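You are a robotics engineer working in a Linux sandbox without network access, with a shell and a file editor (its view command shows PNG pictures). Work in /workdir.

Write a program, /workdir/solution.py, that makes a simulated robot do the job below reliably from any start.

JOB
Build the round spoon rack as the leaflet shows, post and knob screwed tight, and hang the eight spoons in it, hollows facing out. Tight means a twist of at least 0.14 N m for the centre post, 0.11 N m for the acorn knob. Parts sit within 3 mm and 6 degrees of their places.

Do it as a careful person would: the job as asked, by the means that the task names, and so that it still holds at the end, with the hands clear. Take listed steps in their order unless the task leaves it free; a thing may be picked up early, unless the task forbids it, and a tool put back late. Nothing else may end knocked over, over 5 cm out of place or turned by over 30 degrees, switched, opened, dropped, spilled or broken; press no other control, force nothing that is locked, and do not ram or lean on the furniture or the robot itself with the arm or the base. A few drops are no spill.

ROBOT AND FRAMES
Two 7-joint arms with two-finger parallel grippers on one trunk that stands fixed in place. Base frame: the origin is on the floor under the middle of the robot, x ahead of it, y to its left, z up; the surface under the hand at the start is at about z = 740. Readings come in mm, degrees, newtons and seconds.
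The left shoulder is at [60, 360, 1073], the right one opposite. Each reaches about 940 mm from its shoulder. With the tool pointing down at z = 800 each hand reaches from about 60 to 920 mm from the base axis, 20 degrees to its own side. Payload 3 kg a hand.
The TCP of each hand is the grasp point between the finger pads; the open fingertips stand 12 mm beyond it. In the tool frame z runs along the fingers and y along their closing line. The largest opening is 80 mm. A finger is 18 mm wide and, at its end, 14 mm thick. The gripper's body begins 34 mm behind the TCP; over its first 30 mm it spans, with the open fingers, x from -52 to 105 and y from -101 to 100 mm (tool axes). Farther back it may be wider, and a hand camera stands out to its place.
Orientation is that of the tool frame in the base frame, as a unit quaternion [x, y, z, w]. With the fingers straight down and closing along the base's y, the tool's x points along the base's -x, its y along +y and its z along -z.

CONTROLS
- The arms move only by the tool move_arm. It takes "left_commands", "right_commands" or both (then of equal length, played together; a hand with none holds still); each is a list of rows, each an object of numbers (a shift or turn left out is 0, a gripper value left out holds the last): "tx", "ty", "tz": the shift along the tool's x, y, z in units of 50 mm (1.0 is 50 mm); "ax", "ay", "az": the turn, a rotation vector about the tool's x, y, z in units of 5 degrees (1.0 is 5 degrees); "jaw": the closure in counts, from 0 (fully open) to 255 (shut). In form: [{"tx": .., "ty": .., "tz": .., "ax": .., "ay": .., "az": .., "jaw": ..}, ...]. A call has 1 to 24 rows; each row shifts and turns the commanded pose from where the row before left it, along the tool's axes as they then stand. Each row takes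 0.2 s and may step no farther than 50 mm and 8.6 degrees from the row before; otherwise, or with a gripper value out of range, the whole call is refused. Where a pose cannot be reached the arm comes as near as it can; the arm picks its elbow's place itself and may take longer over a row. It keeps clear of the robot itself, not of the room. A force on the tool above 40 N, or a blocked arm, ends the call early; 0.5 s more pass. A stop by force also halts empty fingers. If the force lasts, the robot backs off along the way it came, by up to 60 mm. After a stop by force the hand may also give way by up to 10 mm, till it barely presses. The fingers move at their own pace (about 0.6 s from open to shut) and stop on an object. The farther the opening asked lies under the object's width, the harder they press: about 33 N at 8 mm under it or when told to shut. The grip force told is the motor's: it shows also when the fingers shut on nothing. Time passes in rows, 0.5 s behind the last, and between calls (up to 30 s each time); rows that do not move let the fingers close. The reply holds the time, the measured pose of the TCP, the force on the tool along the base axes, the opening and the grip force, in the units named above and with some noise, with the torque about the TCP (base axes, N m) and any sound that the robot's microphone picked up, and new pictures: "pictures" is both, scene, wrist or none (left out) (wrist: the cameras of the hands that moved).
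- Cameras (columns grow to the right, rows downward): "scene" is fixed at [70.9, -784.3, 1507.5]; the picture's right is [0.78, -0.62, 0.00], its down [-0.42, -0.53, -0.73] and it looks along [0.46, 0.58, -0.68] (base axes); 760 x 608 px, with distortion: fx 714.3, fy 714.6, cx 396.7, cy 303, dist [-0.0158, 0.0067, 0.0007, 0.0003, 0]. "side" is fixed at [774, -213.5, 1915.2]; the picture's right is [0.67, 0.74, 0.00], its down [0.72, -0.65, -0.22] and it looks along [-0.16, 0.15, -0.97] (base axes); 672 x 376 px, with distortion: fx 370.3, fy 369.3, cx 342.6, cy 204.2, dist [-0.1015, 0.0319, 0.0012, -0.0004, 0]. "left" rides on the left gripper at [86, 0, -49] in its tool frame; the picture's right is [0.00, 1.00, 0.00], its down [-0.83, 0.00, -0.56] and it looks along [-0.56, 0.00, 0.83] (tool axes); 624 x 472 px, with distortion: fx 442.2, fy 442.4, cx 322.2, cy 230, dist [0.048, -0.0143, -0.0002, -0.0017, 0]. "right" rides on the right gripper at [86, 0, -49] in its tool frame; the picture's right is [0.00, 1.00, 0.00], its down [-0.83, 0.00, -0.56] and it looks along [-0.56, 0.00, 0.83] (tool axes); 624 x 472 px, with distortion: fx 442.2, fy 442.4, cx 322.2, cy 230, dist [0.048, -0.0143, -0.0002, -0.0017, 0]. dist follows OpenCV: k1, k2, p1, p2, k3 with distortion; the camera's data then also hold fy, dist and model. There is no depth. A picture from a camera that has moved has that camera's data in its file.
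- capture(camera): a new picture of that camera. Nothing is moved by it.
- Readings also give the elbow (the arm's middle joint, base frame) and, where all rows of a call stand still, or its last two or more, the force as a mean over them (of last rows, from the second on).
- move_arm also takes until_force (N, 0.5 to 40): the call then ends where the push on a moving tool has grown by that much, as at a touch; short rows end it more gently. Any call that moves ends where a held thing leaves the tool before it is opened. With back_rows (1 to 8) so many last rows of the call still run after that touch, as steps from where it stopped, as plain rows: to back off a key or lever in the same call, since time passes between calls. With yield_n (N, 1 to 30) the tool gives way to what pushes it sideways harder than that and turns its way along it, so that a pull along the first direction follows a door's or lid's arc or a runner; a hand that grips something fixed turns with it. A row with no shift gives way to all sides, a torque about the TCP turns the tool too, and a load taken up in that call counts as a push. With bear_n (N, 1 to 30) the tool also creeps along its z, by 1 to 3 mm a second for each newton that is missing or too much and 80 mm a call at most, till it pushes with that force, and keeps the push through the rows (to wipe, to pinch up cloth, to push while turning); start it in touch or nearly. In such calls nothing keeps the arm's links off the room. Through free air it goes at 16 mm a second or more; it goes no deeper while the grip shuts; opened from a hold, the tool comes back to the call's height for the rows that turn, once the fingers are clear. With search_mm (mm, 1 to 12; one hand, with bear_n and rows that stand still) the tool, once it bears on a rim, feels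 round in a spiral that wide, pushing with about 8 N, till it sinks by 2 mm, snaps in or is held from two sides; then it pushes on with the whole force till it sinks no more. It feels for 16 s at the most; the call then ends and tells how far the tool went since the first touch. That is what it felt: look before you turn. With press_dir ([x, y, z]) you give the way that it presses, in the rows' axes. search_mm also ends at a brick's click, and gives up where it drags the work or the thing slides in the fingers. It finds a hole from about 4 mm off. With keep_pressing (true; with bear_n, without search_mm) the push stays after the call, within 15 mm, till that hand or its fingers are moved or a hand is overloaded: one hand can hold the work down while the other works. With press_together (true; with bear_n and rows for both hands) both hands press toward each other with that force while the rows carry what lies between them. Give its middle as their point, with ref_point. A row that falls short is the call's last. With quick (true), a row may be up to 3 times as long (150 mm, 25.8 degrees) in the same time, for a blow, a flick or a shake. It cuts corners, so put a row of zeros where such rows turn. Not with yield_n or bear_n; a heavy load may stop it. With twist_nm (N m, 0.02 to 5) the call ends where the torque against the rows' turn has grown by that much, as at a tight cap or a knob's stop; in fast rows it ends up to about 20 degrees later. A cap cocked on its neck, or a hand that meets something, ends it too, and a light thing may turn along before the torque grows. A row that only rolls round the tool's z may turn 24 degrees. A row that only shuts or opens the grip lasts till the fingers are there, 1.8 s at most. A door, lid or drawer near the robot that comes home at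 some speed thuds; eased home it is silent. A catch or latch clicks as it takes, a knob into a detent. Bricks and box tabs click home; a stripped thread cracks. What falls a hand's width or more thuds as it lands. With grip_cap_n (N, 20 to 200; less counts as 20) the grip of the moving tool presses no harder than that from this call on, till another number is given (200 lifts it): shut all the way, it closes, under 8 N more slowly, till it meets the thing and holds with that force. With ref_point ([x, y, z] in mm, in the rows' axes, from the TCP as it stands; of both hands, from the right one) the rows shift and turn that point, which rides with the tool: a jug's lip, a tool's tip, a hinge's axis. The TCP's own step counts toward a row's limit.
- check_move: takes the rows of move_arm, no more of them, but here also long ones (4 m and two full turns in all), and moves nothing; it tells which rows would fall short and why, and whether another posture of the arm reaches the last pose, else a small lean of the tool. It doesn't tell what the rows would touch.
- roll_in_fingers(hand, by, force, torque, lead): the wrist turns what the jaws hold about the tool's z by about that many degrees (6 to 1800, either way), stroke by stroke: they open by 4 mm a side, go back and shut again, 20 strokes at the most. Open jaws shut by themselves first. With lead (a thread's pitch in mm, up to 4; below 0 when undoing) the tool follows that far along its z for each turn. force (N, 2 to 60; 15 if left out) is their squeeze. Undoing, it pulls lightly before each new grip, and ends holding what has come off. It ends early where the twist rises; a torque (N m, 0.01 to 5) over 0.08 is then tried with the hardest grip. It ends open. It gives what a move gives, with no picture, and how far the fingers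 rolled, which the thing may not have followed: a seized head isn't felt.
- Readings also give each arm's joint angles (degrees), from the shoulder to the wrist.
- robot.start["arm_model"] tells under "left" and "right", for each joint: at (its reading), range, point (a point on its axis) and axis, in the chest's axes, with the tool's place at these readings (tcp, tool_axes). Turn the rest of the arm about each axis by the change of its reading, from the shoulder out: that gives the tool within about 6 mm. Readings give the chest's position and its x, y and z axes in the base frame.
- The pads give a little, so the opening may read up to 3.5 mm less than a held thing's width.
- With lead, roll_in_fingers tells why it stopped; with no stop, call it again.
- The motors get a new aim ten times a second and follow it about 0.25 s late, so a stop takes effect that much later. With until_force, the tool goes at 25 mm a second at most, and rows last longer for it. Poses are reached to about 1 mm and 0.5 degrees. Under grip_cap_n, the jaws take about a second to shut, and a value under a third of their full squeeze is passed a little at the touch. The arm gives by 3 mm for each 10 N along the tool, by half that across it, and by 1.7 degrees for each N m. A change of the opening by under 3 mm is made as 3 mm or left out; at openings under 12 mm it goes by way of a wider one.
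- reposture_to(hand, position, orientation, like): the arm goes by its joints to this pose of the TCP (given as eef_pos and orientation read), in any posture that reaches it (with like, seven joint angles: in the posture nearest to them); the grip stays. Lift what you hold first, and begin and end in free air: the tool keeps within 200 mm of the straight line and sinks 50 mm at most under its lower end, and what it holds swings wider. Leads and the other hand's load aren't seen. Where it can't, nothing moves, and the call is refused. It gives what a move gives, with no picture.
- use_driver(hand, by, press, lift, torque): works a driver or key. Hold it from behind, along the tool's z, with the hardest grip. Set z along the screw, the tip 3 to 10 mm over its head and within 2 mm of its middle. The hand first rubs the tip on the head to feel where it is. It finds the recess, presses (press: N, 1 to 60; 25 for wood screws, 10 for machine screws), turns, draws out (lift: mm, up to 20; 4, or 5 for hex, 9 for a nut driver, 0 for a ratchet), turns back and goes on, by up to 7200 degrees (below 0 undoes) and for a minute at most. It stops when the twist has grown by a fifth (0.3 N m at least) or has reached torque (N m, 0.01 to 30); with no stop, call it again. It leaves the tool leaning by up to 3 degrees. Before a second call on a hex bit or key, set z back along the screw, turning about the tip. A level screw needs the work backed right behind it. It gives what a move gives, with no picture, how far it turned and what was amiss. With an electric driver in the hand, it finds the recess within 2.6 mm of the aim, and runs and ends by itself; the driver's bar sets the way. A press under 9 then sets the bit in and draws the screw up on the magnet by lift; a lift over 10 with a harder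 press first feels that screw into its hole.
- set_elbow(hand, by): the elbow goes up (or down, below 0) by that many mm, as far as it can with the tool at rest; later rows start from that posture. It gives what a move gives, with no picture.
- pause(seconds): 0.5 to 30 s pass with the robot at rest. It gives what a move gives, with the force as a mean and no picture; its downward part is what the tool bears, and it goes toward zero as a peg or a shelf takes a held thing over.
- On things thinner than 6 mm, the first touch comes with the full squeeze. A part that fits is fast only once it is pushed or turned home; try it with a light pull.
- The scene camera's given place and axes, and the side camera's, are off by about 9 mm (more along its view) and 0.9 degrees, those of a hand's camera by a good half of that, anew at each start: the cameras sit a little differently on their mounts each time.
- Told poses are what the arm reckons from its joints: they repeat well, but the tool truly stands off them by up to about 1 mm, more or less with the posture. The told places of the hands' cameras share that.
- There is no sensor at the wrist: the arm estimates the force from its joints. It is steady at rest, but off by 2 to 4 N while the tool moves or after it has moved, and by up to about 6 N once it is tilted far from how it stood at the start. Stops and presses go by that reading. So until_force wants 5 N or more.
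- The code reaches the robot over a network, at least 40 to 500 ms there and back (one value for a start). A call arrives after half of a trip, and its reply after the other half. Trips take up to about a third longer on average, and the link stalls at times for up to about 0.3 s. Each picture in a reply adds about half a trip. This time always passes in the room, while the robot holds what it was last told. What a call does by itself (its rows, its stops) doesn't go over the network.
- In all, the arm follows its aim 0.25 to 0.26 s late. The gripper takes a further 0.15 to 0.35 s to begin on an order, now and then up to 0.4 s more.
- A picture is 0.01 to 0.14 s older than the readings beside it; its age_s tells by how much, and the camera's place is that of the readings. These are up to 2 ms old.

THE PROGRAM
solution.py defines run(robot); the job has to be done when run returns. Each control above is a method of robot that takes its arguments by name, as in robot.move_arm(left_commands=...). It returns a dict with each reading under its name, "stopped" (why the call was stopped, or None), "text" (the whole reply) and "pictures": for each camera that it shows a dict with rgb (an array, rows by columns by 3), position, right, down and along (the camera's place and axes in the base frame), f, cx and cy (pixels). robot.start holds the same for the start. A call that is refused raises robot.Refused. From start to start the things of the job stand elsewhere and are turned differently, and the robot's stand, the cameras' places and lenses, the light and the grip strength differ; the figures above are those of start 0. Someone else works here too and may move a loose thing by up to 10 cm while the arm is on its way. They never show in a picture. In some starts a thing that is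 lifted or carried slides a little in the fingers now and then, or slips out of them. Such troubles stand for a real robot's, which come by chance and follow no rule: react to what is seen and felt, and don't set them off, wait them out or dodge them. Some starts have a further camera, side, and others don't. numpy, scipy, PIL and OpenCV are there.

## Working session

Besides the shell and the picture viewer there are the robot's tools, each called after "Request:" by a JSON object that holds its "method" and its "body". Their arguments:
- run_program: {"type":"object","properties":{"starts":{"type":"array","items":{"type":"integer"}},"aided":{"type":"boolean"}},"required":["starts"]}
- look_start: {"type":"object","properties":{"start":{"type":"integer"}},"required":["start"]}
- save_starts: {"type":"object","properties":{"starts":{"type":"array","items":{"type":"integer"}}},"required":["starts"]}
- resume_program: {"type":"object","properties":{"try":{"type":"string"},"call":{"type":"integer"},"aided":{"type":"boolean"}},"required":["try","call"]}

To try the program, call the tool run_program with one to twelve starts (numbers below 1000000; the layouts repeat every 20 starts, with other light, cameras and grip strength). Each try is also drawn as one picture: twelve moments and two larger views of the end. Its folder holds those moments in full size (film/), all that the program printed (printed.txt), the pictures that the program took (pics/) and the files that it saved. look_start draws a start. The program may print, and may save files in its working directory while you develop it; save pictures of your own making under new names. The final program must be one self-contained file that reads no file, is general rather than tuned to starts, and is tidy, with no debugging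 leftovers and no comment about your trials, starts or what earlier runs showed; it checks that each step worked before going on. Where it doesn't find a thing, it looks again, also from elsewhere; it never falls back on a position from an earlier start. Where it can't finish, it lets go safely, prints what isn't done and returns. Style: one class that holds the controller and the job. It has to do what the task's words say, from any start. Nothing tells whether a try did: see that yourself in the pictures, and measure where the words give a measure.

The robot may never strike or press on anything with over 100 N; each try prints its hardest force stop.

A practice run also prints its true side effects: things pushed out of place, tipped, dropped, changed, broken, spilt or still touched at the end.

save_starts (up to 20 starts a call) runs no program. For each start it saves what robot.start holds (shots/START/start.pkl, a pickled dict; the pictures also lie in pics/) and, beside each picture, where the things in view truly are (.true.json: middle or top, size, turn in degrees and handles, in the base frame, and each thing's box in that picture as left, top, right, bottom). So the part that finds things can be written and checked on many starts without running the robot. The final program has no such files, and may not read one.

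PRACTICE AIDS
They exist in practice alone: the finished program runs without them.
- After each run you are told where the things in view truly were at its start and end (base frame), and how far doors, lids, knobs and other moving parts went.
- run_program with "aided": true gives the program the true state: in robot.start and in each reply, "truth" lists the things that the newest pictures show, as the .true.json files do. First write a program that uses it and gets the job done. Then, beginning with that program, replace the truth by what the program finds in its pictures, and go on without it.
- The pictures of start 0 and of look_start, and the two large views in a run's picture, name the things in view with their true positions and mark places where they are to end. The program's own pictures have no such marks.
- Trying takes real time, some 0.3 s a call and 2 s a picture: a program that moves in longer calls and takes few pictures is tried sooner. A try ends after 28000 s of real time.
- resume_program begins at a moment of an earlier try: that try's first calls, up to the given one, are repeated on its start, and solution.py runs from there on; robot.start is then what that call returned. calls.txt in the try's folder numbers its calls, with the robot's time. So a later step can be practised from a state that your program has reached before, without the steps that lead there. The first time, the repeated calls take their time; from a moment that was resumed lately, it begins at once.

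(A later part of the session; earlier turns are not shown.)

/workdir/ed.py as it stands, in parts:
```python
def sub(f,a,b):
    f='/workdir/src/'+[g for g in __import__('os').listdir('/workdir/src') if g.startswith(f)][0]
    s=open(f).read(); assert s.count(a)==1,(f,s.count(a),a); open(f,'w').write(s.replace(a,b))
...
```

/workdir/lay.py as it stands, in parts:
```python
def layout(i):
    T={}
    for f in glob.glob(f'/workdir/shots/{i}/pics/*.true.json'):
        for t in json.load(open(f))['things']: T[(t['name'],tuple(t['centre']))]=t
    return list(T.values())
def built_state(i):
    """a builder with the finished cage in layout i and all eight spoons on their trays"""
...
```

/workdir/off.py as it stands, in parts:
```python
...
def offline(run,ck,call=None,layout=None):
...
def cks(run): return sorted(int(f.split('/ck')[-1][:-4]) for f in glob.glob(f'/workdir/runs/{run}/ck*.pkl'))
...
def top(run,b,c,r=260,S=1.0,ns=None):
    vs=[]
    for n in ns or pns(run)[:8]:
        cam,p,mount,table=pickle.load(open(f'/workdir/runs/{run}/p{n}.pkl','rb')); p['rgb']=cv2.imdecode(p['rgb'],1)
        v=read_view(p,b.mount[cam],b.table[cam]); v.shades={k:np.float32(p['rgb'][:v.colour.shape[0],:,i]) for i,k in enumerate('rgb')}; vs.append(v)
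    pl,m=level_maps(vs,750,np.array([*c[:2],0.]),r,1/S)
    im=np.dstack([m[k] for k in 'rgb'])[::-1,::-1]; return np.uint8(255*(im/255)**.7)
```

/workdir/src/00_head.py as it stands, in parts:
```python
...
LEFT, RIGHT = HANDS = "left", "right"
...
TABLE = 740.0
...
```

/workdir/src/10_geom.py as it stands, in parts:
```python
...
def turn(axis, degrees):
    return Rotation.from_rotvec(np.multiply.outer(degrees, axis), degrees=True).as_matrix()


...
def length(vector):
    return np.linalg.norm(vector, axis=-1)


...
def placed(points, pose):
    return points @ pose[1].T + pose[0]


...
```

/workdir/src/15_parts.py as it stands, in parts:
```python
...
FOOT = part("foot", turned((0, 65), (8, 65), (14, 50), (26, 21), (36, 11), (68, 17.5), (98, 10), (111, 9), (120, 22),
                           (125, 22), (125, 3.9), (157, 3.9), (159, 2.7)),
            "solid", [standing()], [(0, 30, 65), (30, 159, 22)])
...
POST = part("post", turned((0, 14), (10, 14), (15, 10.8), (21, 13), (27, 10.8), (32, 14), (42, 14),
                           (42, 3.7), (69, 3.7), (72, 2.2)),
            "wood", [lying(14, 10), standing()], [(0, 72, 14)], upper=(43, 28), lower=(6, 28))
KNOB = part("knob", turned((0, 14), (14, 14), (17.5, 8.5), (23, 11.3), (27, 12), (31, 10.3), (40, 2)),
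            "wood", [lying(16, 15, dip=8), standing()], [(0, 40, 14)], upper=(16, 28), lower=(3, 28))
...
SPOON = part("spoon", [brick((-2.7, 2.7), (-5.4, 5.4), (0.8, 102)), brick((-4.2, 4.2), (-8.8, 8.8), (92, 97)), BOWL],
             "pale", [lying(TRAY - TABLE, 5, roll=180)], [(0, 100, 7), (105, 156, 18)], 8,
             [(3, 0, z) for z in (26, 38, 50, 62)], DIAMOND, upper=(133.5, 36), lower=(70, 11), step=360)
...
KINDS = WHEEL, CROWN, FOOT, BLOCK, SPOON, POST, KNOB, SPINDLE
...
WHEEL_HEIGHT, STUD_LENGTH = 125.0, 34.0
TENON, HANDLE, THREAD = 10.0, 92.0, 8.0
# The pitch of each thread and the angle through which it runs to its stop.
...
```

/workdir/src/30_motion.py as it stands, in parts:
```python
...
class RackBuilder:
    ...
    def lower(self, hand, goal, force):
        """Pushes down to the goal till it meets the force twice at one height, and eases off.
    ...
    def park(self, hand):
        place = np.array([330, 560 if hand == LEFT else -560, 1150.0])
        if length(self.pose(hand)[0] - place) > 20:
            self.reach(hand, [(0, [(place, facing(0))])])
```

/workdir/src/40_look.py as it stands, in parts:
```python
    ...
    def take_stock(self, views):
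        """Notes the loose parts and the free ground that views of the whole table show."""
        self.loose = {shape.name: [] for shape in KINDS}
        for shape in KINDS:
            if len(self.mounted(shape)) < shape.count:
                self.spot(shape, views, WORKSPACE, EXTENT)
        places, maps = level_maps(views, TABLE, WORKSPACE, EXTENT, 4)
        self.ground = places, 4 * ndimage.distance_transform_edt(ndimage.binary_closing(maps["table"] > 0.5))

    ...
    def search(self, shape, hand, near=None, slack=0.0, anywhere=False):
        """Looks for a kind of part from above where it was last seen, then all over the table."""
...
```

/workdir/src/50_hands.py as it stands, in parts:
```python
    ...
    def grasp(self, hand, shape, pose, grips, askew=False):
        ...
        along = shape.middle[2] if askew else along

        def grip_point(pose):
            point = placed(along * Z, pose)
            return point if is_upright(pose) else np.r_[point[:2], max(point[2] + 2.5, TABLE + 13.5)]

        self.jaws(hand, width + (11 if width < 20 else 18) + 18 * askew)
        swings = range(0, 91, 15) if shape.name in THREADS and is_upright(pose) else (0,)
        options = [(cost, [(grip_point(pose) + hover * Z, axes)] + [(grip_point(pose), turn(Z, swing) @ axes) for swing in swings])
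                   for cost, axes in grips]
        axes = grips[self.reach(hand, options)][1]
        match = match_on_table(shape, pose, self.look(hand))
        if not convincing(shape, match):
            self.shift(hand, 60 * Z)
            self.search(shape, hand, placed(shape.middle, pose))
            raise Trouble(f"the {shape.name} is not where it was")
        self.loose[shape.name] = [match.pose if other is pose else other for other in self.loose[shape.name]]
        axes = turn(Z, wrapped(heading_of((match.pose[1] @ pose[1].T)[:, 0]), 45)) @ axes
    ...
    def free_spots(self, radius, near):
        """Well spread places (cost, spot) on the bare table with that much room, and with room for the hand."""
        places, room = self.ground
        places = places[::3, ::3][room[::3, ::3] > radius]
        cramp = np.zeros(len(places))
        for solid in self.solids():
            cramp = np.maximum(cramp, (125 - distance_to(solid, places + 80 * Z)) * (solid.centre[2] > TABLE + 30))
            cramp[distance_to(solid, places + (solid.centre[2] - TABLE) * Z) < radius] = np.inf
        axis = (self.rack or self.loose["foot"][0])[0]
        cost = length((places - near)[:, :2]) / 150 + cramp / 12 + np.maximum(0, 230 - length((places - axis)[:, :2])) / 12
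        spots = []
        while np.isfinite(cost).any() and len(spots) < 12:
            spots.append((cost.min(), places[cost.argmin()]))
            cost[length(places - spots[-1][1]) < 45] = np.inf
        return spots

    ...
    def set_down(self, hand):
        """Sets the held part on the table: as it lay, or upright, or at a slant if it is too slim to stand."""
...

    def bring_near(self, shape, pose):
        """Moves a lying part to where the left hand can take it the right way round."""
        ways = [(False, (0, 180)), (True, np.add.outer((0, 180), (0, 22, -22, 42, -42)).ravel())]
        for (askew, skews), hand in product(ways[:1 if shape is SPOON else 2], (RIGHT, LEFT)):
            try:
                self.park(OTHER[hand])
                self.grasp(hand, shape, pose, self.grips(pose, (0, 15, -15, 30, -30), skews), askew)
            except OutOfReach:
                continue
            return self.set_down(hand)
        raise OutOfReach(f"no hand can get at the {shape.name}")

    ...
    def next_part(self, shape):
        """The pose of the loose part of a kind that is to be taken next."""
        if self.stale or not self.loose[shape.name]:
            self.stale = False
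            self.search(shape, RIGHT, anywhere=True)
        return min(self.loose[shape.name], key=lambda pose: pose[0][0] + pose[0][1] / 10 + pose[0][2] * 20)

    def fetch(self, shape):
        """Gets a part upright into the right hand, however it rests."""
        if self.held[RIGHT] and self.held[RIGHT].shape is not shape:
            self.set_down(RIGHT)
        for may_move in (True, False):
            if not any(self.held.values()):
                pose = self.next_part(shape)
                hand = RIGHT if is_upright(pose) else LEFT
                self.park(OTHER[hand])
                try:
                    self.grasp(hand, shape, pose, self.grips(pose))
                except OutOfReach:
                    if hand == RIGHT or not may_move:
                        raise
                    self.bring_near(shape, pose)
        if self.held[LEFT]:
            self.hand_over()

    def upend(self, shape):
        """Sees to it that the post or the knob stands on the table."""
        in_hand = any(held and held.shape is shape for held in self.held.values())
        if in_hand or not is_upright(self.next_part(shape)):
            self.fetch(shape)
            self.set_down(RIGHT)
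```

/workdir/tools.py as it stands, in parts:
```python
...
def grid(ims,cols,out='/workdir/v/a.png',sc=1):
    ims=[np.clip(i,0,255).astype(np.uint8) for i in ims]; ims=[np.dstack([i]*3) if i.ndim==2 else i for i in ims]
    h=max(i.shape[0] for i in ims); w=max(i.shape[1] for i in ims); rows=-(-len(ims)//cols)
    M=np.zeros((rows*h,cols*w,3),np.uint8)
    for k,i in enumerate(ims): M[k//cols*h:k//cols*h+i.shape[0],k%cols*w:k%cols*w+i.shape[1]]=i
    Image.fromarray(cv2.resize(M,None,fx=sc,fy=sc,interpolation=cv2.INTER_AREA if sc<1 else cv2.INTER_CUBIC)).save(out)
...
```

```bash
cd /workdir && cat src/60_job.py
```

```text
    # ------------------------------------------------------------ fitting parts

    def come_over(self, ways, gates):
        """Carries the held part to a gate (an offset) of the best of the ways (cost, target, heading) in.

        Gives the number of that way.
        """
        options = []
        for cost, target, heading in ways:
            place, axes = self.tool_for(RIGHT, target, heading)
            options += [(cost + rank / 2, [(place + target[1] @ gate, axes), (place + gate[2] / 2 * Z, axes), (place, axes)])
                        for rank, gate in enumerate(gates)]
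        return self.reach(RIGHT, options) // len(gates)

    def insert(self, target, heading, depth, force, offset):
        """Sets the held part into its place, which it enters depth mm higher; gives the way that is left."""
        point, (_, axes) = self.held[RIGHT].pose[0], self.tool_for(RIGHT, target, heading)
        aim = self.home_in(RIGHT, point, target[0] + axes @ offset + depth * Z, axes, (11, 7, 3)) - depth * Z
        gap = self.lower(RIGHT, aim, 8)
        if force > 8 and gap < depth - 2.5:
            gap = self.lower(RIGHT, aim, force)
        return gap

    def fit_in(self, seat, heading, depth, force):
        """Tries the held part at its seat on the rack, measuring both anew each time, till it enters.

        Gives the way that is left.
        """
        for offset in TRIALS:
            place, axes = self.tool_for(RIGHT, chained(self.rack, seat), heading)
            self.move(RIGHT, place + (depth + 18) * Z, axes, step=15, rest=1)
            self.see_load(RIGHT, self.check_rack())
            gap = self.insert(chained(self.rack, seat), heading, depth, force, offset)
            if gap < depth - 4:
                return gap
            self.shift(RIGHT, 10 * Z, step=10)
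        raise Trouble(f"the {self.held[RIGHT].shape.name} does not go into its place")

    def mount_wheel(self):
        """Sets the large wheel on the stud of the foot, once post and knob are out from under it."""
        self.upend(KNOB)
        self.upend(POST)
        self.park(LEFT)
        if self.held[RIGHT]:
            self.set_down(RIGHT)
        self.search(FOOT, RIGHT)
        seat = self.loose["foot"][0][0] + WHEEL_HEIGHT * Z
        headings = range(-60, 61, 20)
        heading = headings[self.reach(RIGHT, [
            (abs(heading) / 30, [(seat + height * Z, facing(heading)) for height in (90, 26)]) for heading in headings])]
        match = fit(FOOT, self.loose["foot"][0], [self.look(RIGHT)], [4, 4, 0.3, 0.7, 0.7, 0], (seat, np.eye(3)))
        if not convincing(FOOT, match):
            raise Trouble("the foot is not where it was")
        target = np.r_[placed(WHEEL_HEIGHT * Z, match.pose)[:2], seat[2]], np.eye(3)
        self.fetch(WHEEL)
        self.come_over([(0, target, heading)], [(STUD_LENGTH + 35) * Z])
        for offset in TRIALS[1:]:
            self.see_load(RIGHT, self.look(RIGHT))
            gap = self.insert(target, heading, STUD_LENGTH, 8, offset)
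            if abs(gap) < 3:
                self.rack = target[0], turn(Z, heading_of(chained(self.pose(RIGHT), self.held[RIGHT].pose)[1][:, 0]))
                self.built = [(shape, SEATS[shape.name][0]) for shape in (FOOT, WHEEL)]
                self.loose["foot"] = []
                self.let_go(RIGHT, 70, spare=20)
                return
            self.shift(RIGHT, (STUD_LENGTH + 20 - gap) * Z, step=10)
            if gap < 0:
                break
        raise Trouble("the wheel does not go onto the stud")

    def mount_spindle(self):
        """Presses a spindle into the next free hole of the wheel."""
        self.fetch(SPINDLE)
        seat = self.open_seats(SPINDLE)[0]
        inward = heading_of(-self.rack[1] @ seat[0])
        ways = [(abs(skew) / 20, chained(self.rack, seat), inward + skew) for skew in range(-60, 61, 15)]
        gap = self.fit_in(seat, ways[self.come_over(ways, [85 * Z])][2], TENON, 20)
        if gap < -4:
            raise Trouble("the spindle did not meet the wheel")
        self.built.append((SPINDLE, seat))
        self.let_go(RIGHT, 50, spare=11)

    def spindle_leans(self):
        """How far the top of each mounted spindle stands off its place, in the rack's frame."""
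        view, leans = self.find_rack(), []
        for seat in self.mounted(SPINDLE):
            pose = chained(self.rack, seat)
            pivot = placed(TENON / 2 * Z, pose), np.eye(3)
            match = max((fit(SPINDLE, nudged(pose, np.r_[0, 0, 0, tilt], pivot), [view], [0.1, 0.1, 0.5, 3, 3, 0], pivot)
                         for tilt in np.r_[[0 * Z], ring(3.5, 6)]), key=lambda match: match.outline)
            log("spindle", match.outline, (match.pose[1] - pose[1])[:, 2] * 71)
            if not convincing(SPINDLE, match):
                self.built = [part for part in self.built if part[1] is not seat]
                self.stale = True
                raise Trouble("a spindle is missing from the wheel")
            leans.append((seat, (SPINDLE.height - TENON / 2) * match.pose[1][:, 2] @ self.rack[1] * [1, 1, 0]))
        return leans

    def straighten(self, seat, lean):
        """Draws a spindle upright by shutting the jaws on it over its hole, and presses it home."""
        along, width = SPINDLE.upper
        across = heading_of(self.rack[1] @ lean)
        headings = [(abs(skew) / 10, facing(across + side + skew)) for side in (-90, 90) for skew in (0, 15, -15, 30, -30)]
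        self.jaws(RIGHT, width + 13)
        grip = seat[0] + (along + 2) * Z
        axes = headings[self.reach(RIGHT, [(cost, [(placed(grip + height * Z, self.rack), axes) for height in (60, 0)])
                                           for cost, axes in headings])][1]
        self.check_rack()
        aim = self.home_in(RIGHT, np.zeros(3), placed(grip, self.rack), axes, (22, 12, 4, 0))
        self.close_on(RIGHT, SPINDLE, chained(self.rack, seat), along, width)
        self.lower(RIGHT, aim, 16)
        self.let_go(RIGHT, 50, spare=11)

    def mount_crown(self):
        """Sets the spindles upright and presses the crown onto their tenons."""
        if self.held[RIGHT]:
            self.set_down(RIGHT)
        for _ in range(4):
            leaning = [(seat, lean) for seat, lean in self.spindle_leans() if length(lean) > 1.1]
            if not leaning:
                break
            for seat, lean in leaning:
                self.straighten(seat, lean)
        self.fetch(CROWN)
        seat = SEATS["crown"][0]
        ways = [(abs(heading) / 30, chained(self.rack, seat), heading) for heading in range(-60, 61, 15)]
        gap = self.fit_in(seat, ways[self.come_over(ways, [65 * Z])][2], POST.height - 42, 22)
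        if abs(gap) > 2.2:
            self.shift(RIGHT, (65 - gap) * Z, step=10)
            raise Trouble("the crown does not go down over the spindles")
        self.built.append((CROWN, seat))
        self.let_go(RIGHT, 50, spare=20)

    # ------------------------------------------------------------ screwing

    def wind_back(self, poses, rise):
        """Takes the right hand over the one of the poses from which it can best turn clockwise; gives its number."""
        return self.reach(RIGHT, [
            (0, [(place + rise * Z, axes)] + [(place, turn(Z, -swing) @ axes) for swing in np.linspace(0, FIRST_STROKE, 7)])
            for place, axes in poses])

    def start_thread(self, shape):
        """Sets the post or the knob on its stud and turns it till the thread draws it down."""
        self.upend(shape)
        self.fetch(shape)
        seat, (pitch, _), headings = SEATS[shape.name][0], THREADS[shape.name], range(-180, 180, 15)
        heading = headings[self.wind_back([self.tool_for(RIGHT, chained(self.rack, seat), h) for h in headings], 45)]
        for offset in TRIALS[1:6]:
            self.check_rack()
            target = chained(self.rack, seat)
            point, (_, axes) = self.held[RIGHT].pose[0], self.tool_for(RIGHT, target, heading)
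            aim = self.home_in(RIGHT, point, target[0] + THREAD * Z + axes @ offset, axes, (14, 9, 5))
            self.lower(RIGHT, aim - 3 * Z, 6)
            self.shift(RIGHT, -3 * Z, rest=2)
            top = self.pose(RIGHT)[0][2]
            self.roll(RIGHT, FIRST_STROKE, 12, pitch)
            drawn = top - self.pose(RIGHT)[0][2]
            log("top", top - aim[2], drawn)
            self.shift(RIGHT, 3 * Z)
            if drawn > 0.5 * pitch * FIRST_STROKE / 360 and abs(top - aim[2]) < 5:
                self.built.append((shape, seat))
                self.driven[shape.name] = FIRST_STROKE
                self.let_go(RIGHT, 45)
                return
            self.roll(RIGHT, -FIRST_STROKE - 10, 12, pitch)
            self.shift(RIGHT, 35 * Z, step=10)
        raise Trouble(f"the thread of the {shape.name} does not catch")

    def grip_screw(self, shape, afresh=False):
        """Shuts the right hand on the mounted post or knob."""
        (along, width), (pitch, run) = shape.upper, THREADS[shape.name]
        grip = SEATS[shape.name][0][0] + (along + pitch / 360 * max(0, run - self.driven[shape.name])) * Z
        if afresh:
            self.park(LEFT)
            self.jaws(RIGHT, width + 14)
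            self.wind_back([(placed(grip, self.rack), facing(heading)) for heading in range(-180, 180, 15)], 50)
            self.check_rack()
        self.move(RIGHT, placed(grip, self.rack), step=15, rest=1)
        if not width - 5 < self.jaws(RIGHT, 0) < width + 1.5:
            self.jaws(RIGHT, width + 14)
            raise Trouble(f"the right hand missed the {shape.name}")

    def twist(self):
        """Turns the right hand a little way clockwise and tells whether the rack turned with it."""
        before = self.spun
        self.roll(RIGHT, TWIST, 4)
        self.see_rack(self.look(RIGHT), np.linspace(0, TWIST, 4))
        log("twist", self.spun - before, self.spun)
        return self.spun - before > TWIST / 2

    def press(self, force):
        """Presses down on what the right hand holds, or takes the push off it."""
        self.move(RIGHT, np.r_[self.aim[RIGHT][0][:2], self.pose(RIGHT)[0][2] - force / STIFFNESS], rest=1)

    def tighten(self, shape):
        """Runs the post or the knob down and twists it hard, with a push that keeps the foot from slipping.

        The thread is at its stop when the rack, not pushed, turns with the hand.
        """
        name, width, (pitch, run) = shape.name, shape.upper[1], THREADS[shape.name]
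        self.grip_screw(shape, afresh=True)
        while (stroke := min(240, run - self.driven[name])) > 1:
            self.press(5)
            self.roll(RIGHT, stroke, 16, pitch)
            self.driven[name] += stroke
            self.press(0)
            self.jaws(RIGHT, width + 12)
            self.roll(RIGHT, -stroke, 23.5)
            self.see_rack(self.look(RIGHT), (0, 5, 10, 15))
            self.grip_screw(shape)
        at_stop = False
        for _ in range(4):
            self.press(11)
            for _ in range(3):
                self.twist()
            self.press(0)
            was_at_stop, at_stop = at_stop, self.twist()
            if was_at_stop and at_stop:
                self.tight.append(name)
                break
        self.jaws(RIGHT, width + 14)
        self.shift(RIGHT, 60 * Z, step=15)
        self.find_rack()
        if name not in self.tight:
            raise Trouble(f"the {name} is not tight yet")

    def turn_rack(self, degrees):
        """Turns the rack clockwise by its knob, taking most of its weight."""
        goal = self.spun + degrees
        self.grip_screw(KNOB, afresh=True)
        self.shift(RIGHT, 2 * Z)
        for _ in range(int(FIRST_STROKE / TWIST)):
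            if self.spun > goal - TWIST / 2:
                break
            self.twist()
        self.shift(RIGHT, -2 * Z)
        self.jaws(RIGHT, KNOB.upper[1] + 14)
        self.shift(RIGHT, 60 * Z, step=15)

    # ------------------------------------------------------------ the spoons

    def near_slots(self, turns):
        """For each clockwise turn of the rack, the free slots that the right hand could then serve."""
        headings = np.arange(-210, -14, 15)
        options = [(0, [(place + turn(Z, heading) @ gate, axes), (place, axes)]) for heading in headings
                   for place, axes in [(self.rack[0] + 82 * toward(heading) + 54 * Z, facing(heading + 180))] for gate in GATES]
        served = {headings[number // len(GATES)] for cost, number, _ in self.rate(RIGHT, options, but=(LEFT,)) if cost < 14}
        return [[seat for seat in self.open_seats(SPOON)
                 if sum(abs(wrapped(heading_of(self.rack[1] @ seat[0]) - angle - heading)) <= 15 for heading in served) > 1]
                for angle in turns]

    def hang_spoon(self):
        """Hangs a spoon in a free slot with its hollow outward, and looks whether it hangs there."""
        turns = np.arange(0, FIRST_STROKE, TWIST)
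        slots = self.near_slots(turns)
        if not slots[0] and not any(self.held.values()):
            counts = np.array([len(seats) for seats in slots])
            return self.turn_rack(turns[np.convolve(counts, [1, 3, 1], "same").argmax()])
        self.fetch(SPOON)
        seats = slots[0] or self.open_seats(SPOON)
        seat = seats[self.come_over([(0, chained(self.rack, seat), 0) for seat in seats], GATES)]
        gap = self.fit_in(seat, 0, HANDLE, 8)
        if abs(gap) > 6:
            self.shift(RIGHT, (HANDLE + 20 - gap) * Z, step=15)
            raise Trouble("the spoon does not go down into its slot")
        self.let_go(RIGHT, 55, spare=11)
        pose = chained(self.rack, seat)
        match = fit(SPOON, pose, [self.look(RIGHT)], [1, 1, 3, 3, 3, 3], (placed(HANDLE * Z, pose), pose[1]))
        log("hung", match.outline, relative(pose, match.pose))
        if match.outline < 0.35:
            self.stale = True
            raise Trouble("the spoon does not hang in its slot")
        self.built.append((SPOON, seat))

    # ------------------------------------------------------------ the job

    def steps_left(self):
        """The steps (name, action) of the leaflet that are not done yet, in their order."""
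        steps = [
            (self.calibrated, "survey the table", self.survey),
            (self.mounted(WHEEL), "set the large wheel on the foot", self.mount_wheel),
            (self.mounted(POST), "start the centre post", lambda: self.start_thread(POST)),
            ("post" in self.tight, "tighten the centre post", lambda: self.tighten(POST)),
            (not self.open_seats(SPINDLE), "set the spindles", self.mount_spindle),
            (self.mounted(CROWN), "press the crown on", self.mount_crown),
            (self.mounted(KNOB), "start the knob", lambda: self.start_thread(KNOB)),
            ("knob" in self.tight, "tighten the knob", lambda: self.tighten(KNOB)),
            (not self.open_seats(SPOON), "hang the spoons", self.hang_spoon),
            (abs(wrapped(self.spun)) < 20, "turn the rack back", lambda: self.turn_rack(-self.spun % 360))]
        return [(name, action) for done, name, action in steps if not done]

    def back_off(self):
        """Lets go of the rack and lifts each hand that is down among the things."""
        for hand in HANDS:
            if not self.held[hand] and self.now[hand + "_grip_force"] > 5:
                self.jaws(hand, self.width(hand) + 12)
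            if self.clearance(hand, self.posture(hand)[None], self.carried(hand), but=(OTHER[hand],))[0] < 20:
                self.shift(hand, 70 * Z, step=15)

    def attempt(self, action):
        """Does one step and tells whether it worked."""
        for step in (action, self.back_off):
            try:
                step()
                return step is action
            except (Trouble, self.robot.Refused) as trouble:
                print(f"Trouble: {trouble}.")
        return False

    def do_job(self):
        """Works through the leaflet, trying a failed step anew, and ends with both hands empty and clear."""
        failures = 0
        for _ in range(80):
            if not self.steps_left() or failures == 6:
                break
            failures = 0 if self.attempt(self.steps_left()[0][1]) else failures + 1
        for hand in HANDS:
            if self.held[hand]:
                self.attempt(lambda: self.set_down(hand))
        for hand in HANDS:
            self.attempt(lambda: self.park(hand))
        left = [name for name, _ in self.steps_left()]
        print("Not done: " + "; ".join(left) + "." if left else "The rack is built and its eight spoons hang in it.")
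```

```bash
cd /workdir && cat src/x_dev.py src/x3.py mk.sh lg.sh ed.py off.py lay.py tools.py; nproc
```

```text
# ================================================================ dev harness
import pickle, functools, os, time as _time, traceback as _tb
np.set_printoptions(precision=1, suppress=True, linewidth=250)
_LOG = open('log.txt', 'w', buffering=1)
_S = Record(wall={}, t0=_time.time(), calls=0, depth=0, pics=0, b=None)
def _fmt(v):
    if isinstance(v, Record):
        if hasattr(v, 'pieces'): return v.name
        if hasattr(v, 'picture'): return 'view%s' % v.picture.get('n', '')
        return '{' + ' '.join(f'{k}={_fmt(x)}' for k, x in vars(v).items()) + '}'
    if isinstance(v, np.ndarray):
        if v.shape == (3, 3):
            return f'<x{heading_of(v[:,0]):.1f} z{np.round(v[:,2]*57.3,1).tolist()}>'
        return str(np.round(v, 2 if v.size == 6 else 1).tolist()) if v.size < 10 else f'arr{v.shape}'
    if isinstance(v, (list, tuple)): return '(' + ','.join(_fmt(x) for x in v[:8]) + ('..' if len(v) > 8 else '') + ')'
    if isinstance(v, (float, np.floating)): return f'{v:.2f}'
    if callable(v): return v.__name__
    return str(v)
def log(*a): _LOG.write(f'{_S.calls:4d} ' + ' ' * _S.depth + ' '.join(_fmt(x) for x in a) + '\n')
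class _Robot:
    def __init__(s, r): s.r = r; s.start = r.start; s.Refused = r.Refused
    def __getattr__(s, n):
        def call(**k):
            t0 = _time.time()
            try: out = getattr(s.r, n)(**k)
            except s.Refused as e: log('REFUSED', n, str(e)[:150]); raise
            _S.calls += 1; _S.wall[n] = _S.wall.get(n, 0) + _time.time() - t0
            if n == 'capture':
                _S.pics += 1; p = out['pictures'][k['camera']]; p['n'] = _S.calls
                pickle.dump((k['camera'], {**p, 'rgb': cv2.imencode('.jpg', p['rgb'], [1, 97, cv2.IMWRITE_JPEG_SAMPLING_FACTOR, cv2.IMWRITE_JPEG_SAMPLING_FACTOR_444])[1]}, _S.b.mount[k['camera']] if k['camera'] in HANDS else 0, _S.b.table.get(k['camera'])), open(f'p{_S.calls}.pkl', 'wb'))
                return out
            h = k.get('hand') or ('left' if 'left_commands' in k else 'right')
            snd = [l for l in out['text'].split('\n') if 'sound' in l or 'hear' in l]
            o = {a: b for a, b in k.items() if a not in ('hand', 'position', 'orientation', 'like') and 'commands' not in a}
            _LOG.write(f"{_S.calls:4d} " + ' ' * _S.depth + f". {n[:4]} {h[0]} {out[h+'_eef_pos']} F{out[h+'_contact_force']} Tz{out[h+'_wrist_torque'][2]} w{out[h+'_width']} q{np.round(out[h+'_joint angles']).astype(int).tolist()} t{out['time']} {o or ''} {'STOP '+out['stopped'][:110] if out['stopped'] else ''} {snd or ''}\n")
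            return out
        return call
def _wrap(f, name, method=True):
    @functools.wraps(f)
    def g(*a, **k):
        args = a[1:] if method else a
        if method and name in CHECKPOINTS:
            st = {n: v for n, v in vars(a[0]).items() if n not in ('robot', 'now', 'arm')}
            st['built'] = [(s.name, p) for s, p in st['built']]
            st['held'] = {h: v and {**vars(v), 'shape': v.shape.name} for h, v in st['held'].items()}
            pickle.dump(st, open(f'ck{_S.calls}.pkl', 'wb'))
            log('wall', round(_time.time() - _S.t0), 'cpu', round(_time.process_time()), {a: round(b) for a, b in _S.wall.items()})
        if method: log('>', name, *args, *[f'{n}={_fmt(v)}' for n, v in k.items()])
        _S.depth += 1
        try: out = f(*a, **k)
        except Trouble as e: _S.depth -= 1; log('!', name, type(e).__name__, e); raise
        _S.depth -= 1
        if out is not None: log('<', name, *([] if method else args[:1]), '=', out)
        return out
    return g
CHECKPOINTS = ('attempt',)
_QUIET = 'mounted open_seats near_slots steps_left roll see_rack twist spot next_part grips tool_for takes table_edge free_spots pose posture width force send move keep_aim check_hold shift jaws solids carried clearance rate route travel picture look read_views reach park aim_camera sweep __init__'.split()
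for _n, _f in list(vars(RackBuilder).items()):
    if callable(_f) and _n not in _QUIET: setattr(RackBuilder, _n, _wrap(_f, _n))
for _n in ('calibrate',): globals()[_n] = _wrap(globals()[_n], _n, False)
def builder(robot, resume=None):
    b = _S.b = RackBuilder(_Robot(robot))
    if resume:
        st = pickle.load(open(f'/workdir/runs/{resume[0]}/ck{resume[1]}.pkl', 'rb')); K = {s.name: s for s in KINDS}
        st['built'] = [(K[n], p) for n, p in st['built']]
        st['held'] = {h: v and Record(**{**v, 'shape': K[v['shape']]}) for h, v in st['held'].items()}
        vars(b).update(st); _S.calls = resume[1]
    return b
def steps(b, n):
    for _ in range(n):
        if b.steps_left(): b.attempt(b.steps_left()[0][1])
    b.attempt(lambda: None)
def run(robot):
    builder(robot).do_job()
#!/bin/sh
cd /workdir/src; cat [0-9]*.py "$@" > ../solution.py; cd ..; python3 -m py_compile solution.py
#!/bin/sh
# lg.sh RUN FROM TO [regex]
sed -E "s/ t[0-9.]+ / /; s/\{'until_force': ([0-9.]+)\}/uf\1/; s/, /,/g; s/ +/ /g; s/\. move //" /workdir/runs/$1*/log.txt | awk -v a=$2 -v b=$3 '$1>=a && $1<=b' | grep -E "${4:-.}" | cut -c1-${W:-130}
def sub(f,a,b):
    f='/workdir/src/'+[g for g in __import__('os').listdir('/workdir/src') if g.startswith(f)][0]
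    s=open(f).read(); assert s.count(a)==1,(f,s.count(a),a); open(f,'w').write(s.replace(a,b))
def between(f,a,b,new):
    f='/workdir/src/'+[g for g in __import__('os').listdir('/workdir/src') if g.startswith(f)][0]
    s=open(f).read(); assert s.count(a)==1,(f,s.count(a),a); i=s.index(a); j=s.index(b,i+1) if b else len(s); open(f,'w').write(s[:i]+new+s[j:])
# offline builder: exec after tools.py
import re,ast
for f in sorted(glob.glob('/workdir/src/[3-9]*.py')): _src=globals().get('_src','')+open(f).read()
def log(*a): pass
exec(_src); del _src
K={s.name:s for s in KINDS}
def offline(run,ck,call=None,layout=None):
    layout=int(run.split('start')[1])%20 if layout is None else layout
    start=pickle.load(open(f'/workdir/shots/{layout}/start.pkl','rb'))
    b=RackBuilder(Record(start=start,Refused=RuntimeError)); b.now=dict(start)
    st=pickle.load(open(f'/workdir/runs/{run}/ck{ck}.pkl','rb'))
    st['built']=[(K[n],p) for n,p in st['built']]
    st['held']={h: v and Record(**{**v,'shape':K[v['shape']]}) for h,v in st['held'].items()}
    vars(b).update(st)
    for l in open(f'/workdir/runs/{run}/log.txt'):
        m=re.match(r'\s*(\d+)\s+\. \w+ ([lr]) (\[.*?\]) F.* w([\d.]+) q(\[.*?\])',l)
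        if m and int(m[1])<=(call or ck): setq(b,{'l':LEFT,'r':RIGHT}[m[2]],ast.literal_eval(m[5]),float(m[4]))
    return b
def setq(b,h,q,w=None):
    p,a=tool_poses(b.arm[h],np.array([q],float)); b.now[h+'_joint angles']=list(q); b.now[h+'_eef_pos']=p[0]; b.now[h+'_orientation']=Rotation.from_matrix(a[0]).as_quat(); b.aim[h]=(p[0],a[0])
    if w is not None: b.now[h+'_width']=w
def seen(run,n):
    cam,p,mount,table=pickle.load(open(f'/workdir/runs/{run}/p{n}.pkl','rb')); p['rgb']=cv2.imdecode(p['rgb'],1)
    return read_view(p,mount,table)
def cks(run): return sorted(int(f.split('/ck')[-1][:-4]) for f in glob.glob(f'/workdir/runs/{run}/ck*.pkl'))
def pns(run): return sorted(int(f.split('/p')[-1][:-4]) for f in glob.glob(f'/workdir/runs/{run}/p[0-9]*.pkl'))
def top(run,b,c,r=260,S=1.0,ns=None):
    vs=[]
    for n in ns or pns(run)[:8]:
        cam,p,mount,table=pickle.load(open(f'/workdir/runs/{run}/p{n}.pkl','rb')); p['rgb']=cv2.imdecode(p['rgb'],1)
        v=read_view(p,b.mount[cam],b.table[cam]); v.shades={k:np.float32(p['rgb'][:v.colour.shape[0],:,i]) for i,k in enumerate('rgb')}; vs.append(v)
    pl,m=level_maps(vs,750,np.array([*c[:2],0.]),r,1/S)
    im=np.dstack([m[k] for k in 'rgb'])[::-1,::-1]; return np.uint8(255*(im/255)**.7)
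def layout(i):
    T={}
    for f in glob.glob(f'/workdir/shots/{i}/pics/*.true.json'):
        for t in json.load(open(f))['things']: T[(t['name'],tuple(t['centre']))]=t
    return list(T.values())
def built_state(i):
    """a builder with the finished cage in layout i and all eight spoons on their trays"""
    b=offline('034_start0',816,layout=i); T=layout(i)
    for k in b.loose: b.loose[k]=[]
    foot=[t for t in T if 'foot' in t['name']][0]; b.rack=(np.r_[foot['centre'][:2],865.],np.eye(3)); b.leaflet=[]
    sp=[t for t in T if t['name'].endswith(' spoon')]
    for yaw in {t['yaw'] for t in sp}:
      for far in (0,1):
        x0=min(t['centre'][0] for t in sp)
        g=[t for t in sp if t['yaw']==yaw and (t['centre'][0]>x0+110)==far]
        if not g: continue
        first=np.array(max(g,key=lambda t:t['centre'][1])['centre']); ax=turn(Z,yaw+90)@SPOON.rests[0][0][1]
        for k in range(4): b.loose['spoon'].append((np.r_[(first+58*k*toward(yaw)-78*ax[:,2])[:2],TRAY],ax))
    for h in HANDS: setq(b,h,[-20,-42,-13,144,-9,77,-28],22)
    return b
import json,glob,pickle,sys,os,time
from PIL import Image
for f in ('00_head','10_geom','15_parts','20_vision'): exec(open(f'/workdir/src/{f}.py').read())
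np.set_printoptions(precision=2,suppress=True,linewidth=200)
def pic(f):
    f=f.replace('.png','').replace('.json','')
    d={k:np.array(v) if isinstance(v,list) else v for k,v in json.load(open(f+'.json')).items()}; d['rgb']=np.array(Image.open(f+'.png').convert('RGB')); d['file']=f; return d
def pics(run,cam='*'):
    fs=sorted(glob.glob(f'/workdir/runs/{run}/pics/*_{cam}.png'),key=lambda f:int(os.path.basename(f).split('_')[0]))
    return [pic(f) for f in fs if f.endswith(('left.png','right.png')) and not os.path.basename(f).startswith('000')]
def grid(ims,cols,out='/workdir/v/a.png',sc=1):
    ims=[np.clip(i,0,255).astype(np.uint8) for i in ims]; ims=[np.dstack([i]*3) if i.ndim==2 else i for i in ims]
    h=max(i.shape[0] for i in ims); w=max(i.shape[1] for i in ims); rows=-(-len(ims)//cols)
    M=np.zeros((rows*h,cols*w,3),np.uint8)
    for k,i in enumerate(ims): M[k//cols*h:k//cols*h+i.shape[0],k%cols*w:k%cols*w+i.shape[1]]=i
    Image.fromarray(cv2.resize(M,None,fx=sc,fy=sc,interpolation=cv2.INTER_AREA if sc<1 else cv2.INTER_CUBIC)).save(out)
def draw(view,items,S=1,crop=None,gamma=1):
    im=cv2.resize(np.clip(255*(view.picture['rgb']/255.)**gamma,0,255).astype(np.uint8),None,fx=S,fy=S,interpolation=cv2.INTER_CUBIC)
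    for shape,pose in items:
        _,px,_=outline(shape,pose,view)
        for p in px: cv2.circle(im,tuple(((p*S+(S-1)/2)*16).astype(int)),8 if S<3 else 16,(0,255,0),-1,cv2.LINE_AA,4)
        for p in project(view,placed(shape.marks,pose)):
            if abs(p).max()<3000: cv2.circle(im,tuple(((p*S+(S-1)/2)*16).astype(int)),16,(0,255,255),-1,cv2.LINE_AA,4)
    if crop is not None:
        c=np.concatenate([outline(sh,po,view)[1] for sh,po in items]); 
        if len(c):
            lo=np.maximum(0,(c.min(0)-crop)*S).astype(int); hi=((c.max(0)+crop)*S).astype(int); im=im[lo[1]:hi[1],lo[0]:hi[0]]
    return im
D0={'right':np.r_[2.02,-1.39,15.85,0.116,-0.984,0.32],'left':np.r_[2.69,-1.22,6.38,-0.3,-0.29,0.31]}
def pk(run,name):
    d=pickle.load(open(f'/workdir/runs/{run}_start0/{name}.pkl','rb')); return d
def V0(run,name,hand='right'):
    d=pk(run,name); return read_view(d,D0[hand],TC[hand])
TC={'right':table_colour([pk('003','k0'),pk('003','p0')]),'left':table_colour([pk('017','a0')])}
def rect(view,origin,u,v,ur,vr,S=5,step=10):
    us=np.arange(ur[0],ur[1],1/S); vs=np.arange(vr[1],vr[0],-1/S)
    P=origin+us[None,:,None]*u+vs[:,None,None]*v
    im=sample(view.picture['rgb'],project(view,P)).copy(); im=np.uint8(255*(im/255.)**.7)
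    for a in range(int(np.ceil(ur[0]/step))*step,ur[1],step):
        x=int((a-ur[0])*S); im[::3,x]=(0,255,255); cv2.putText(im,str(a),(x+1,10),0,.35,(255,255,0),1)
    for a in range(int(np.ceil(vr[0]/step))*step,vr[1],step):
        y=min(int((vr[1]-a)*S),len(im)-1); im[y,::3]=(0,255,255); cv2.putText(im,str(a),(1,y-1),0,.35,(255,255,0),1)
    return im
2
```

```bash
cd /workdir && ls shots/1 shots/1/pics && cat > t.py <<'E'
exec(open('tools.py').read()); exec(open('off.py').read()); exec(open('lay.py').read())
for i in range(20):
    T=layout(i); b=built_state(i)
    def g(n): return [np.round(t['centre'][:2]).astype(int).tolist() for t in T if n in t['name']][:1]
    print(i,'foot',g('foot'),'wheel',g('large wheel'),'crown',g('crown'),'block',g('block'), 'spoons',[(int(p[0]),int(p[1]),int(length((p-b.rack[0])[:2]))) for s in b.loose['spoon'] for p in [placed(70*Z,s)] if length((p-b.rack[0])[:2])<260])
print(sorted({t['name'] for t in layout(1)}))
E
python3 t.py
```

```text
shots/1:
pics
start.pkl

shots/1/pics:
000_left.json
000_left.png
000_left.true.json
000_right.json
000_right.png
000_right.true.json
000_scene.json
000_scene.png
000_scene.true.json
000_side.json
000_side.png
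000_side.true.json
0 foot [[692, -95]] wheel [] crown [[563, -565]] block [] spoons [(548, 106, 247)]
1 foot [[470, -24]] wheel [] crown [[364, -527]] block [] spoons [(356, 173, 228), (358, 115, 179), (544, 195, 231), (538, 137, 175)]
2 foot [[483, -96]] wheel [] crown [[459, -504]] block [] spoons []
3 foot [[657, -112]] wheel [] crown [[499, -542]] block [] spoons [(684, 102, 216)]
4 foot [[597, -12]] wheel [] crown [[434, -450]] block [] spoons [(435, 134, 218), (653, 239, 258), (654, 181, 202), (655, 123, 147)]
5 foot [[580, -60]] wheel [] crown [[418, -485]] block [] spoons [(450, 116, 218), (449, 58, 175), (638, 186, 252), (638, 128, 196)]
6 foot [[554, -174]] wheel [] crown [[472, -562]] block [] spoons []
7 foot [[554, 40]] wheel [] crown [[449, -402]] block [] spoons [(391, 204, 231), (566, 250, 211), (569, 192, 153)]
8 foot [[622, -39]] wheel [] crown [[467, -556]] block [] spoons [(451, 93, 216), (665, 182, 225), (650, 125, 167)]
9 foot [[565, -206]] wheel [] crown [[380, -566]] block [] spoons [(588, 8, 215)]
10 foot [[616, -17]] wheel [] crown [[462, -543]] block [] spoons [(636, 235, 253), (634, 177, 195), (632, 119, 137), (454, 170, 247)]
11 foot [[676, -11]] wheel [] crown [[605, -562]] block [] spoons [(653, 225, 237), (655, 167, 180), (475, 149, 257)]
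12 foot [[620, 41]] wheel [] crown [[448, -431]] block [] spoons [(632, 289, 249), (636, 231, 191)]
13 foot [[591, 3]] wheel [] crown [[551, -446]] block [] spoons [(634, 229, 230)]
14 foot [[622, -95]] wheel [] crown [[516, -606]] block [] spoons [(480, 115, 253), (680, 123, 225), (679, 65, 170)]
15 foot [[595, -178]] wheel [] crown [[548, -601]] block [] spoons []
16 foot [[559, -119]] wheel [] crown [[385, -637]] block [] spoons [(577, 107, 226), (572, 49, 168), (388, 66, 251)]
17 foot [[488, -76]] wheel [] crown [[390, -575]] block [] spoons [(517, 146, 224), (516, 88, 166)]
18 foot [[619, 73]] wheel [] crown [[465, -444]] block [] spoons [(633, 331, 258), (630, 273, 200), (627, 215, 142)]
19 foot [[666, -71]] wheel [] crown [[691, -545]] block [] spoons [(705, 141, 216)]
['boxwood spindle', 'boxwood spoon', 'large spoon wheel', 'small crown wheel', 'spoon rack foot']
```

View /workdir/start0/pics/000_scene.png

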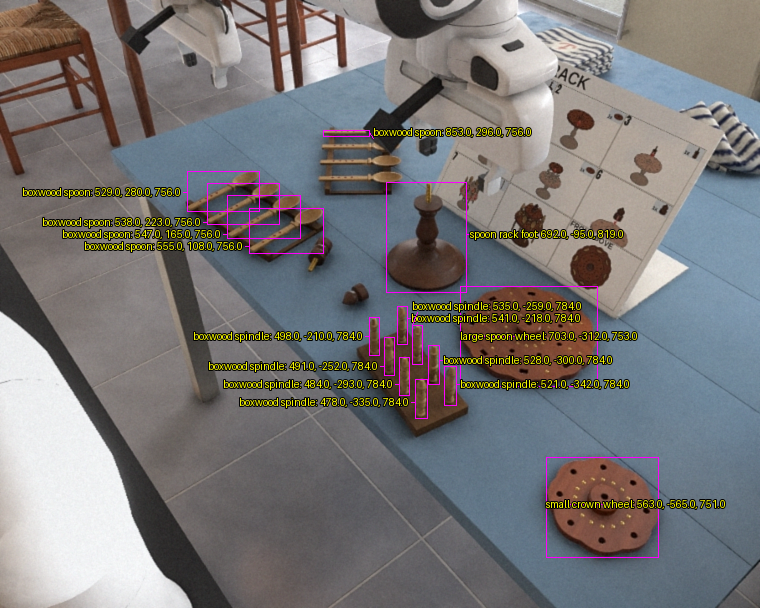

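```bash
cd /workdir && for r in runs/*; do n=$(ls $r/ck*.pkl 2>/dev/null | wc -l); p=$(ls $r/p[0-9]*.pkl 2>/dev/null | wc -l); [ $p -gt 0 ] && echo "$r ck=$n p=$p $(ls $r/ck*.pkl 2>/dev/null | sed 's/.*ck//;s/.pkl//' | sort -n | tr '\n' ' ' | cut -c1-60)"; done; df -h /workdir | tail -1
```

```text
runs/003_start0 ck=0 p=2 
runs/023_start100 ck=0 p=20 
runs/023_start102 ck=0 p=20 
runs/023_start107 ck=0 p=20 
runs/024_start0 ck=2 p=22 0 46 
runs/025_start0 ck=2 p=4 46 74 
runs/026_start0 ck=2 p=9 74 104 
runs/027_start0 ck=3 p=8 104 129 196 
runs/028_start0 ck=3 p=15 129 152 228 
runs/029_start0 ck=3 p=18 149 176 220 
runs/030_start0 ck=7 p=65 0 46 132 160 250 280 305 
runs/031_start0 ck=10 p=34 305 334 360 387 414 442 466 492 598 694 
runs/032_start0 ck=6 p=15 694 716 749 758 766 774 
runs/033_start0 ck=6 p=71 694 722 812 861 910 939 
runs/034_start0 ck=6 p=32 694 722 816 853 891 928 
runs/035_start21 ck=3 p=20 0 44 81 
runs/035_start22 ck=3 p=25 0 44 133 
runs/035_start23 ck=3 p=21 0 47 81 
runs/035_start24 ck=3 p=21 0 46 61 
runs/035_start25 ck=3 p=20 0 46 51 
runs/035_start26 ck=3 p=21 0 46 80 
/dev/vda        252G  2.4G   79G   3% /
```

```bash
cd /workdir && cat > t.py <<'E'
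exec(open('ed.py').read())
sub('60','''    def mount_wheel(self):
        """Sets the large wheel on the stud of the foot, once post and knob are out from under it."""
        self.upend(KNOB)
        self.upend(POST)
        self.park(LEFT)
        if self.held[RIGHT]:
            self.set_down(RIGHT)
        self.search(FOOT, RIGHT)
''','''    def hemmed_in(self):
        """The spoons that lie so near the foot that the wheel would keep the hands from them."""
        return [pose for pose in self.loose["spoon"] for foot in self.loose["foot"]
                if length((placed(SPOON.lower[0] * Z, pose) - foot[0])[:2]) < HAND_ROOM]

    def make_room(self):
        """Gets post, knob and spoons out from under the place of the wheel."""
        self.upend(KNOB)
        self.upend(POST)
        self.empty_hands()
        for _ in range(3):
            if self.stale or not self.loose["foot"]:
                self.search(FOOT, RIGHT, anywhere=True)
            for pose in self.hemmed_in()[:1]:
                self.bring_near(SPOON, pose)

    def mount_wheel(self):
        """Sets the large wheel on the stud of the foot."""
        self.make_room()
        self.park(LEFT)
        self.search(FOOT, RIGHT)
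''')
sub('60','''        if self.held[RIGHT]:
            self.set_down(RIGHT)
        for _ in range(4):
            leaning''','''        self.empty_hands()
        for _ in range(4):
            leaning''')
sub('50','''    def bring_near(self''','''    def empty_hands(self, but=None):
        for hand in HANDS:
            if self.held[hand] and self.held[hand].shape is not but:
                self.set_down(hand)

    def bring_near(self''')
sub('50','''        if self.held[RIGHT] and self.held[RIGHT].shape is not shape:
            self.set_down(RIGHT)
''','''        self.empty_hands(but=shape)
''')
sub('50','''            self.stale = False
            self.search''','''            self.search''')
sub('40','''        self.loose = {shape.name: [] for shape in KINDS}
        for shape''','''        self.loose, self.stale = {shape.name: [] for shape in KINDS}, False
        for shape''')
sub('50','(RIGHT, LEFT)):\n            try:','HANDS):\n            try:')
sub('50','np.maximum(0, 230 - length((places - axis)[:, :2])) / 12','np.maximum(0, HAND_ROOM + 35 - length((places - axis)[:, :2])) / 12')
sub('50','''        options = [(cost, [(grip_point(pose) + hover * Z, axes)] + [(grip_point(pose), turn(Z, swing) @ axes) for swing in swings])
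                   for cost, axes in grips]''','''        options = [(cost, [(grip_point(pose) + height * Z, axes) for height in (hover, hover / 2)] +
                    [(grip_point(pose), turn(Z, swing) @ axes) for swing in swings]) for cost, axes in grips]''')
sub('15','''TENON, HANDLE''','''# How far from the rack's axis a thing has to lie for a hand to get down to it beside the wheel.
HAND_ROOM = 205.0
TENON, HANDLE''')
E
python3 t.py && cat > t.py <<'E'
exec(open('tools.py').read()); exec(open('off.py').read()); exec(open('lay.py').read())
ims=[]
for run in ['035_start21','035_start24','035_start25']:
    b=offline(run,cks(run)[1]); im=np.ascontiguousarray(top(run,b,[600,-80],r=(420,720),S=0.6))
    def px(p): return (int((-80+720-p[1])*0.6),int((600+420-p[0])*0.6))
    print(run,[np.round(placed(70*Z,p)) for p in b.hemmed_in()])
    for k,(c,s) in enumerate(b.free_spots(82,np.array([480,60,TABLE]))):
        cv2.circle(im,px(s),3,(255,255,0),-1); cv2.putText(im,'%.1f'%c,px(s),0,.4,(255,255,0))
    ims.append(im)
grid(ims,2,sc=0.9)
E
python3 t.py
```

```text
035_start21 [array([357., 117., 758.]), array([539., 137., 765.])]
035_start24 [array([655., 124., 758.]), array([653., 182., 758.])]
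035_start25 [array([449.,  58., 758.]), array([636., 126., 758.])]
```

View /workdir/v/a.png

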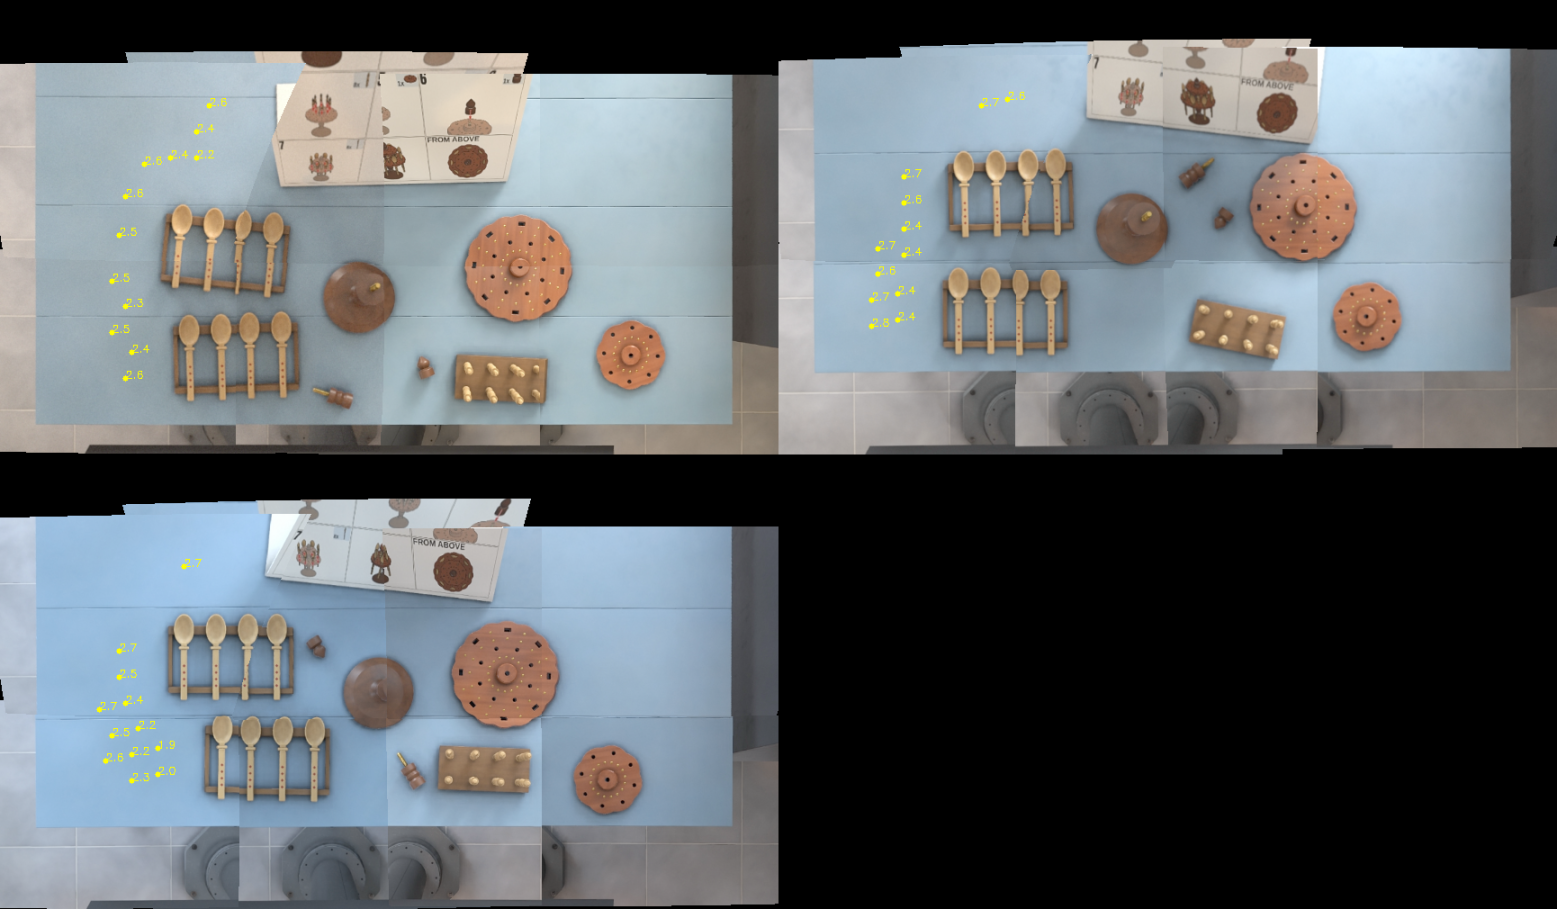

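```bash
cd /workdir && ./mk.sh x_dev.py x3.py
```

```text
(no output)
```

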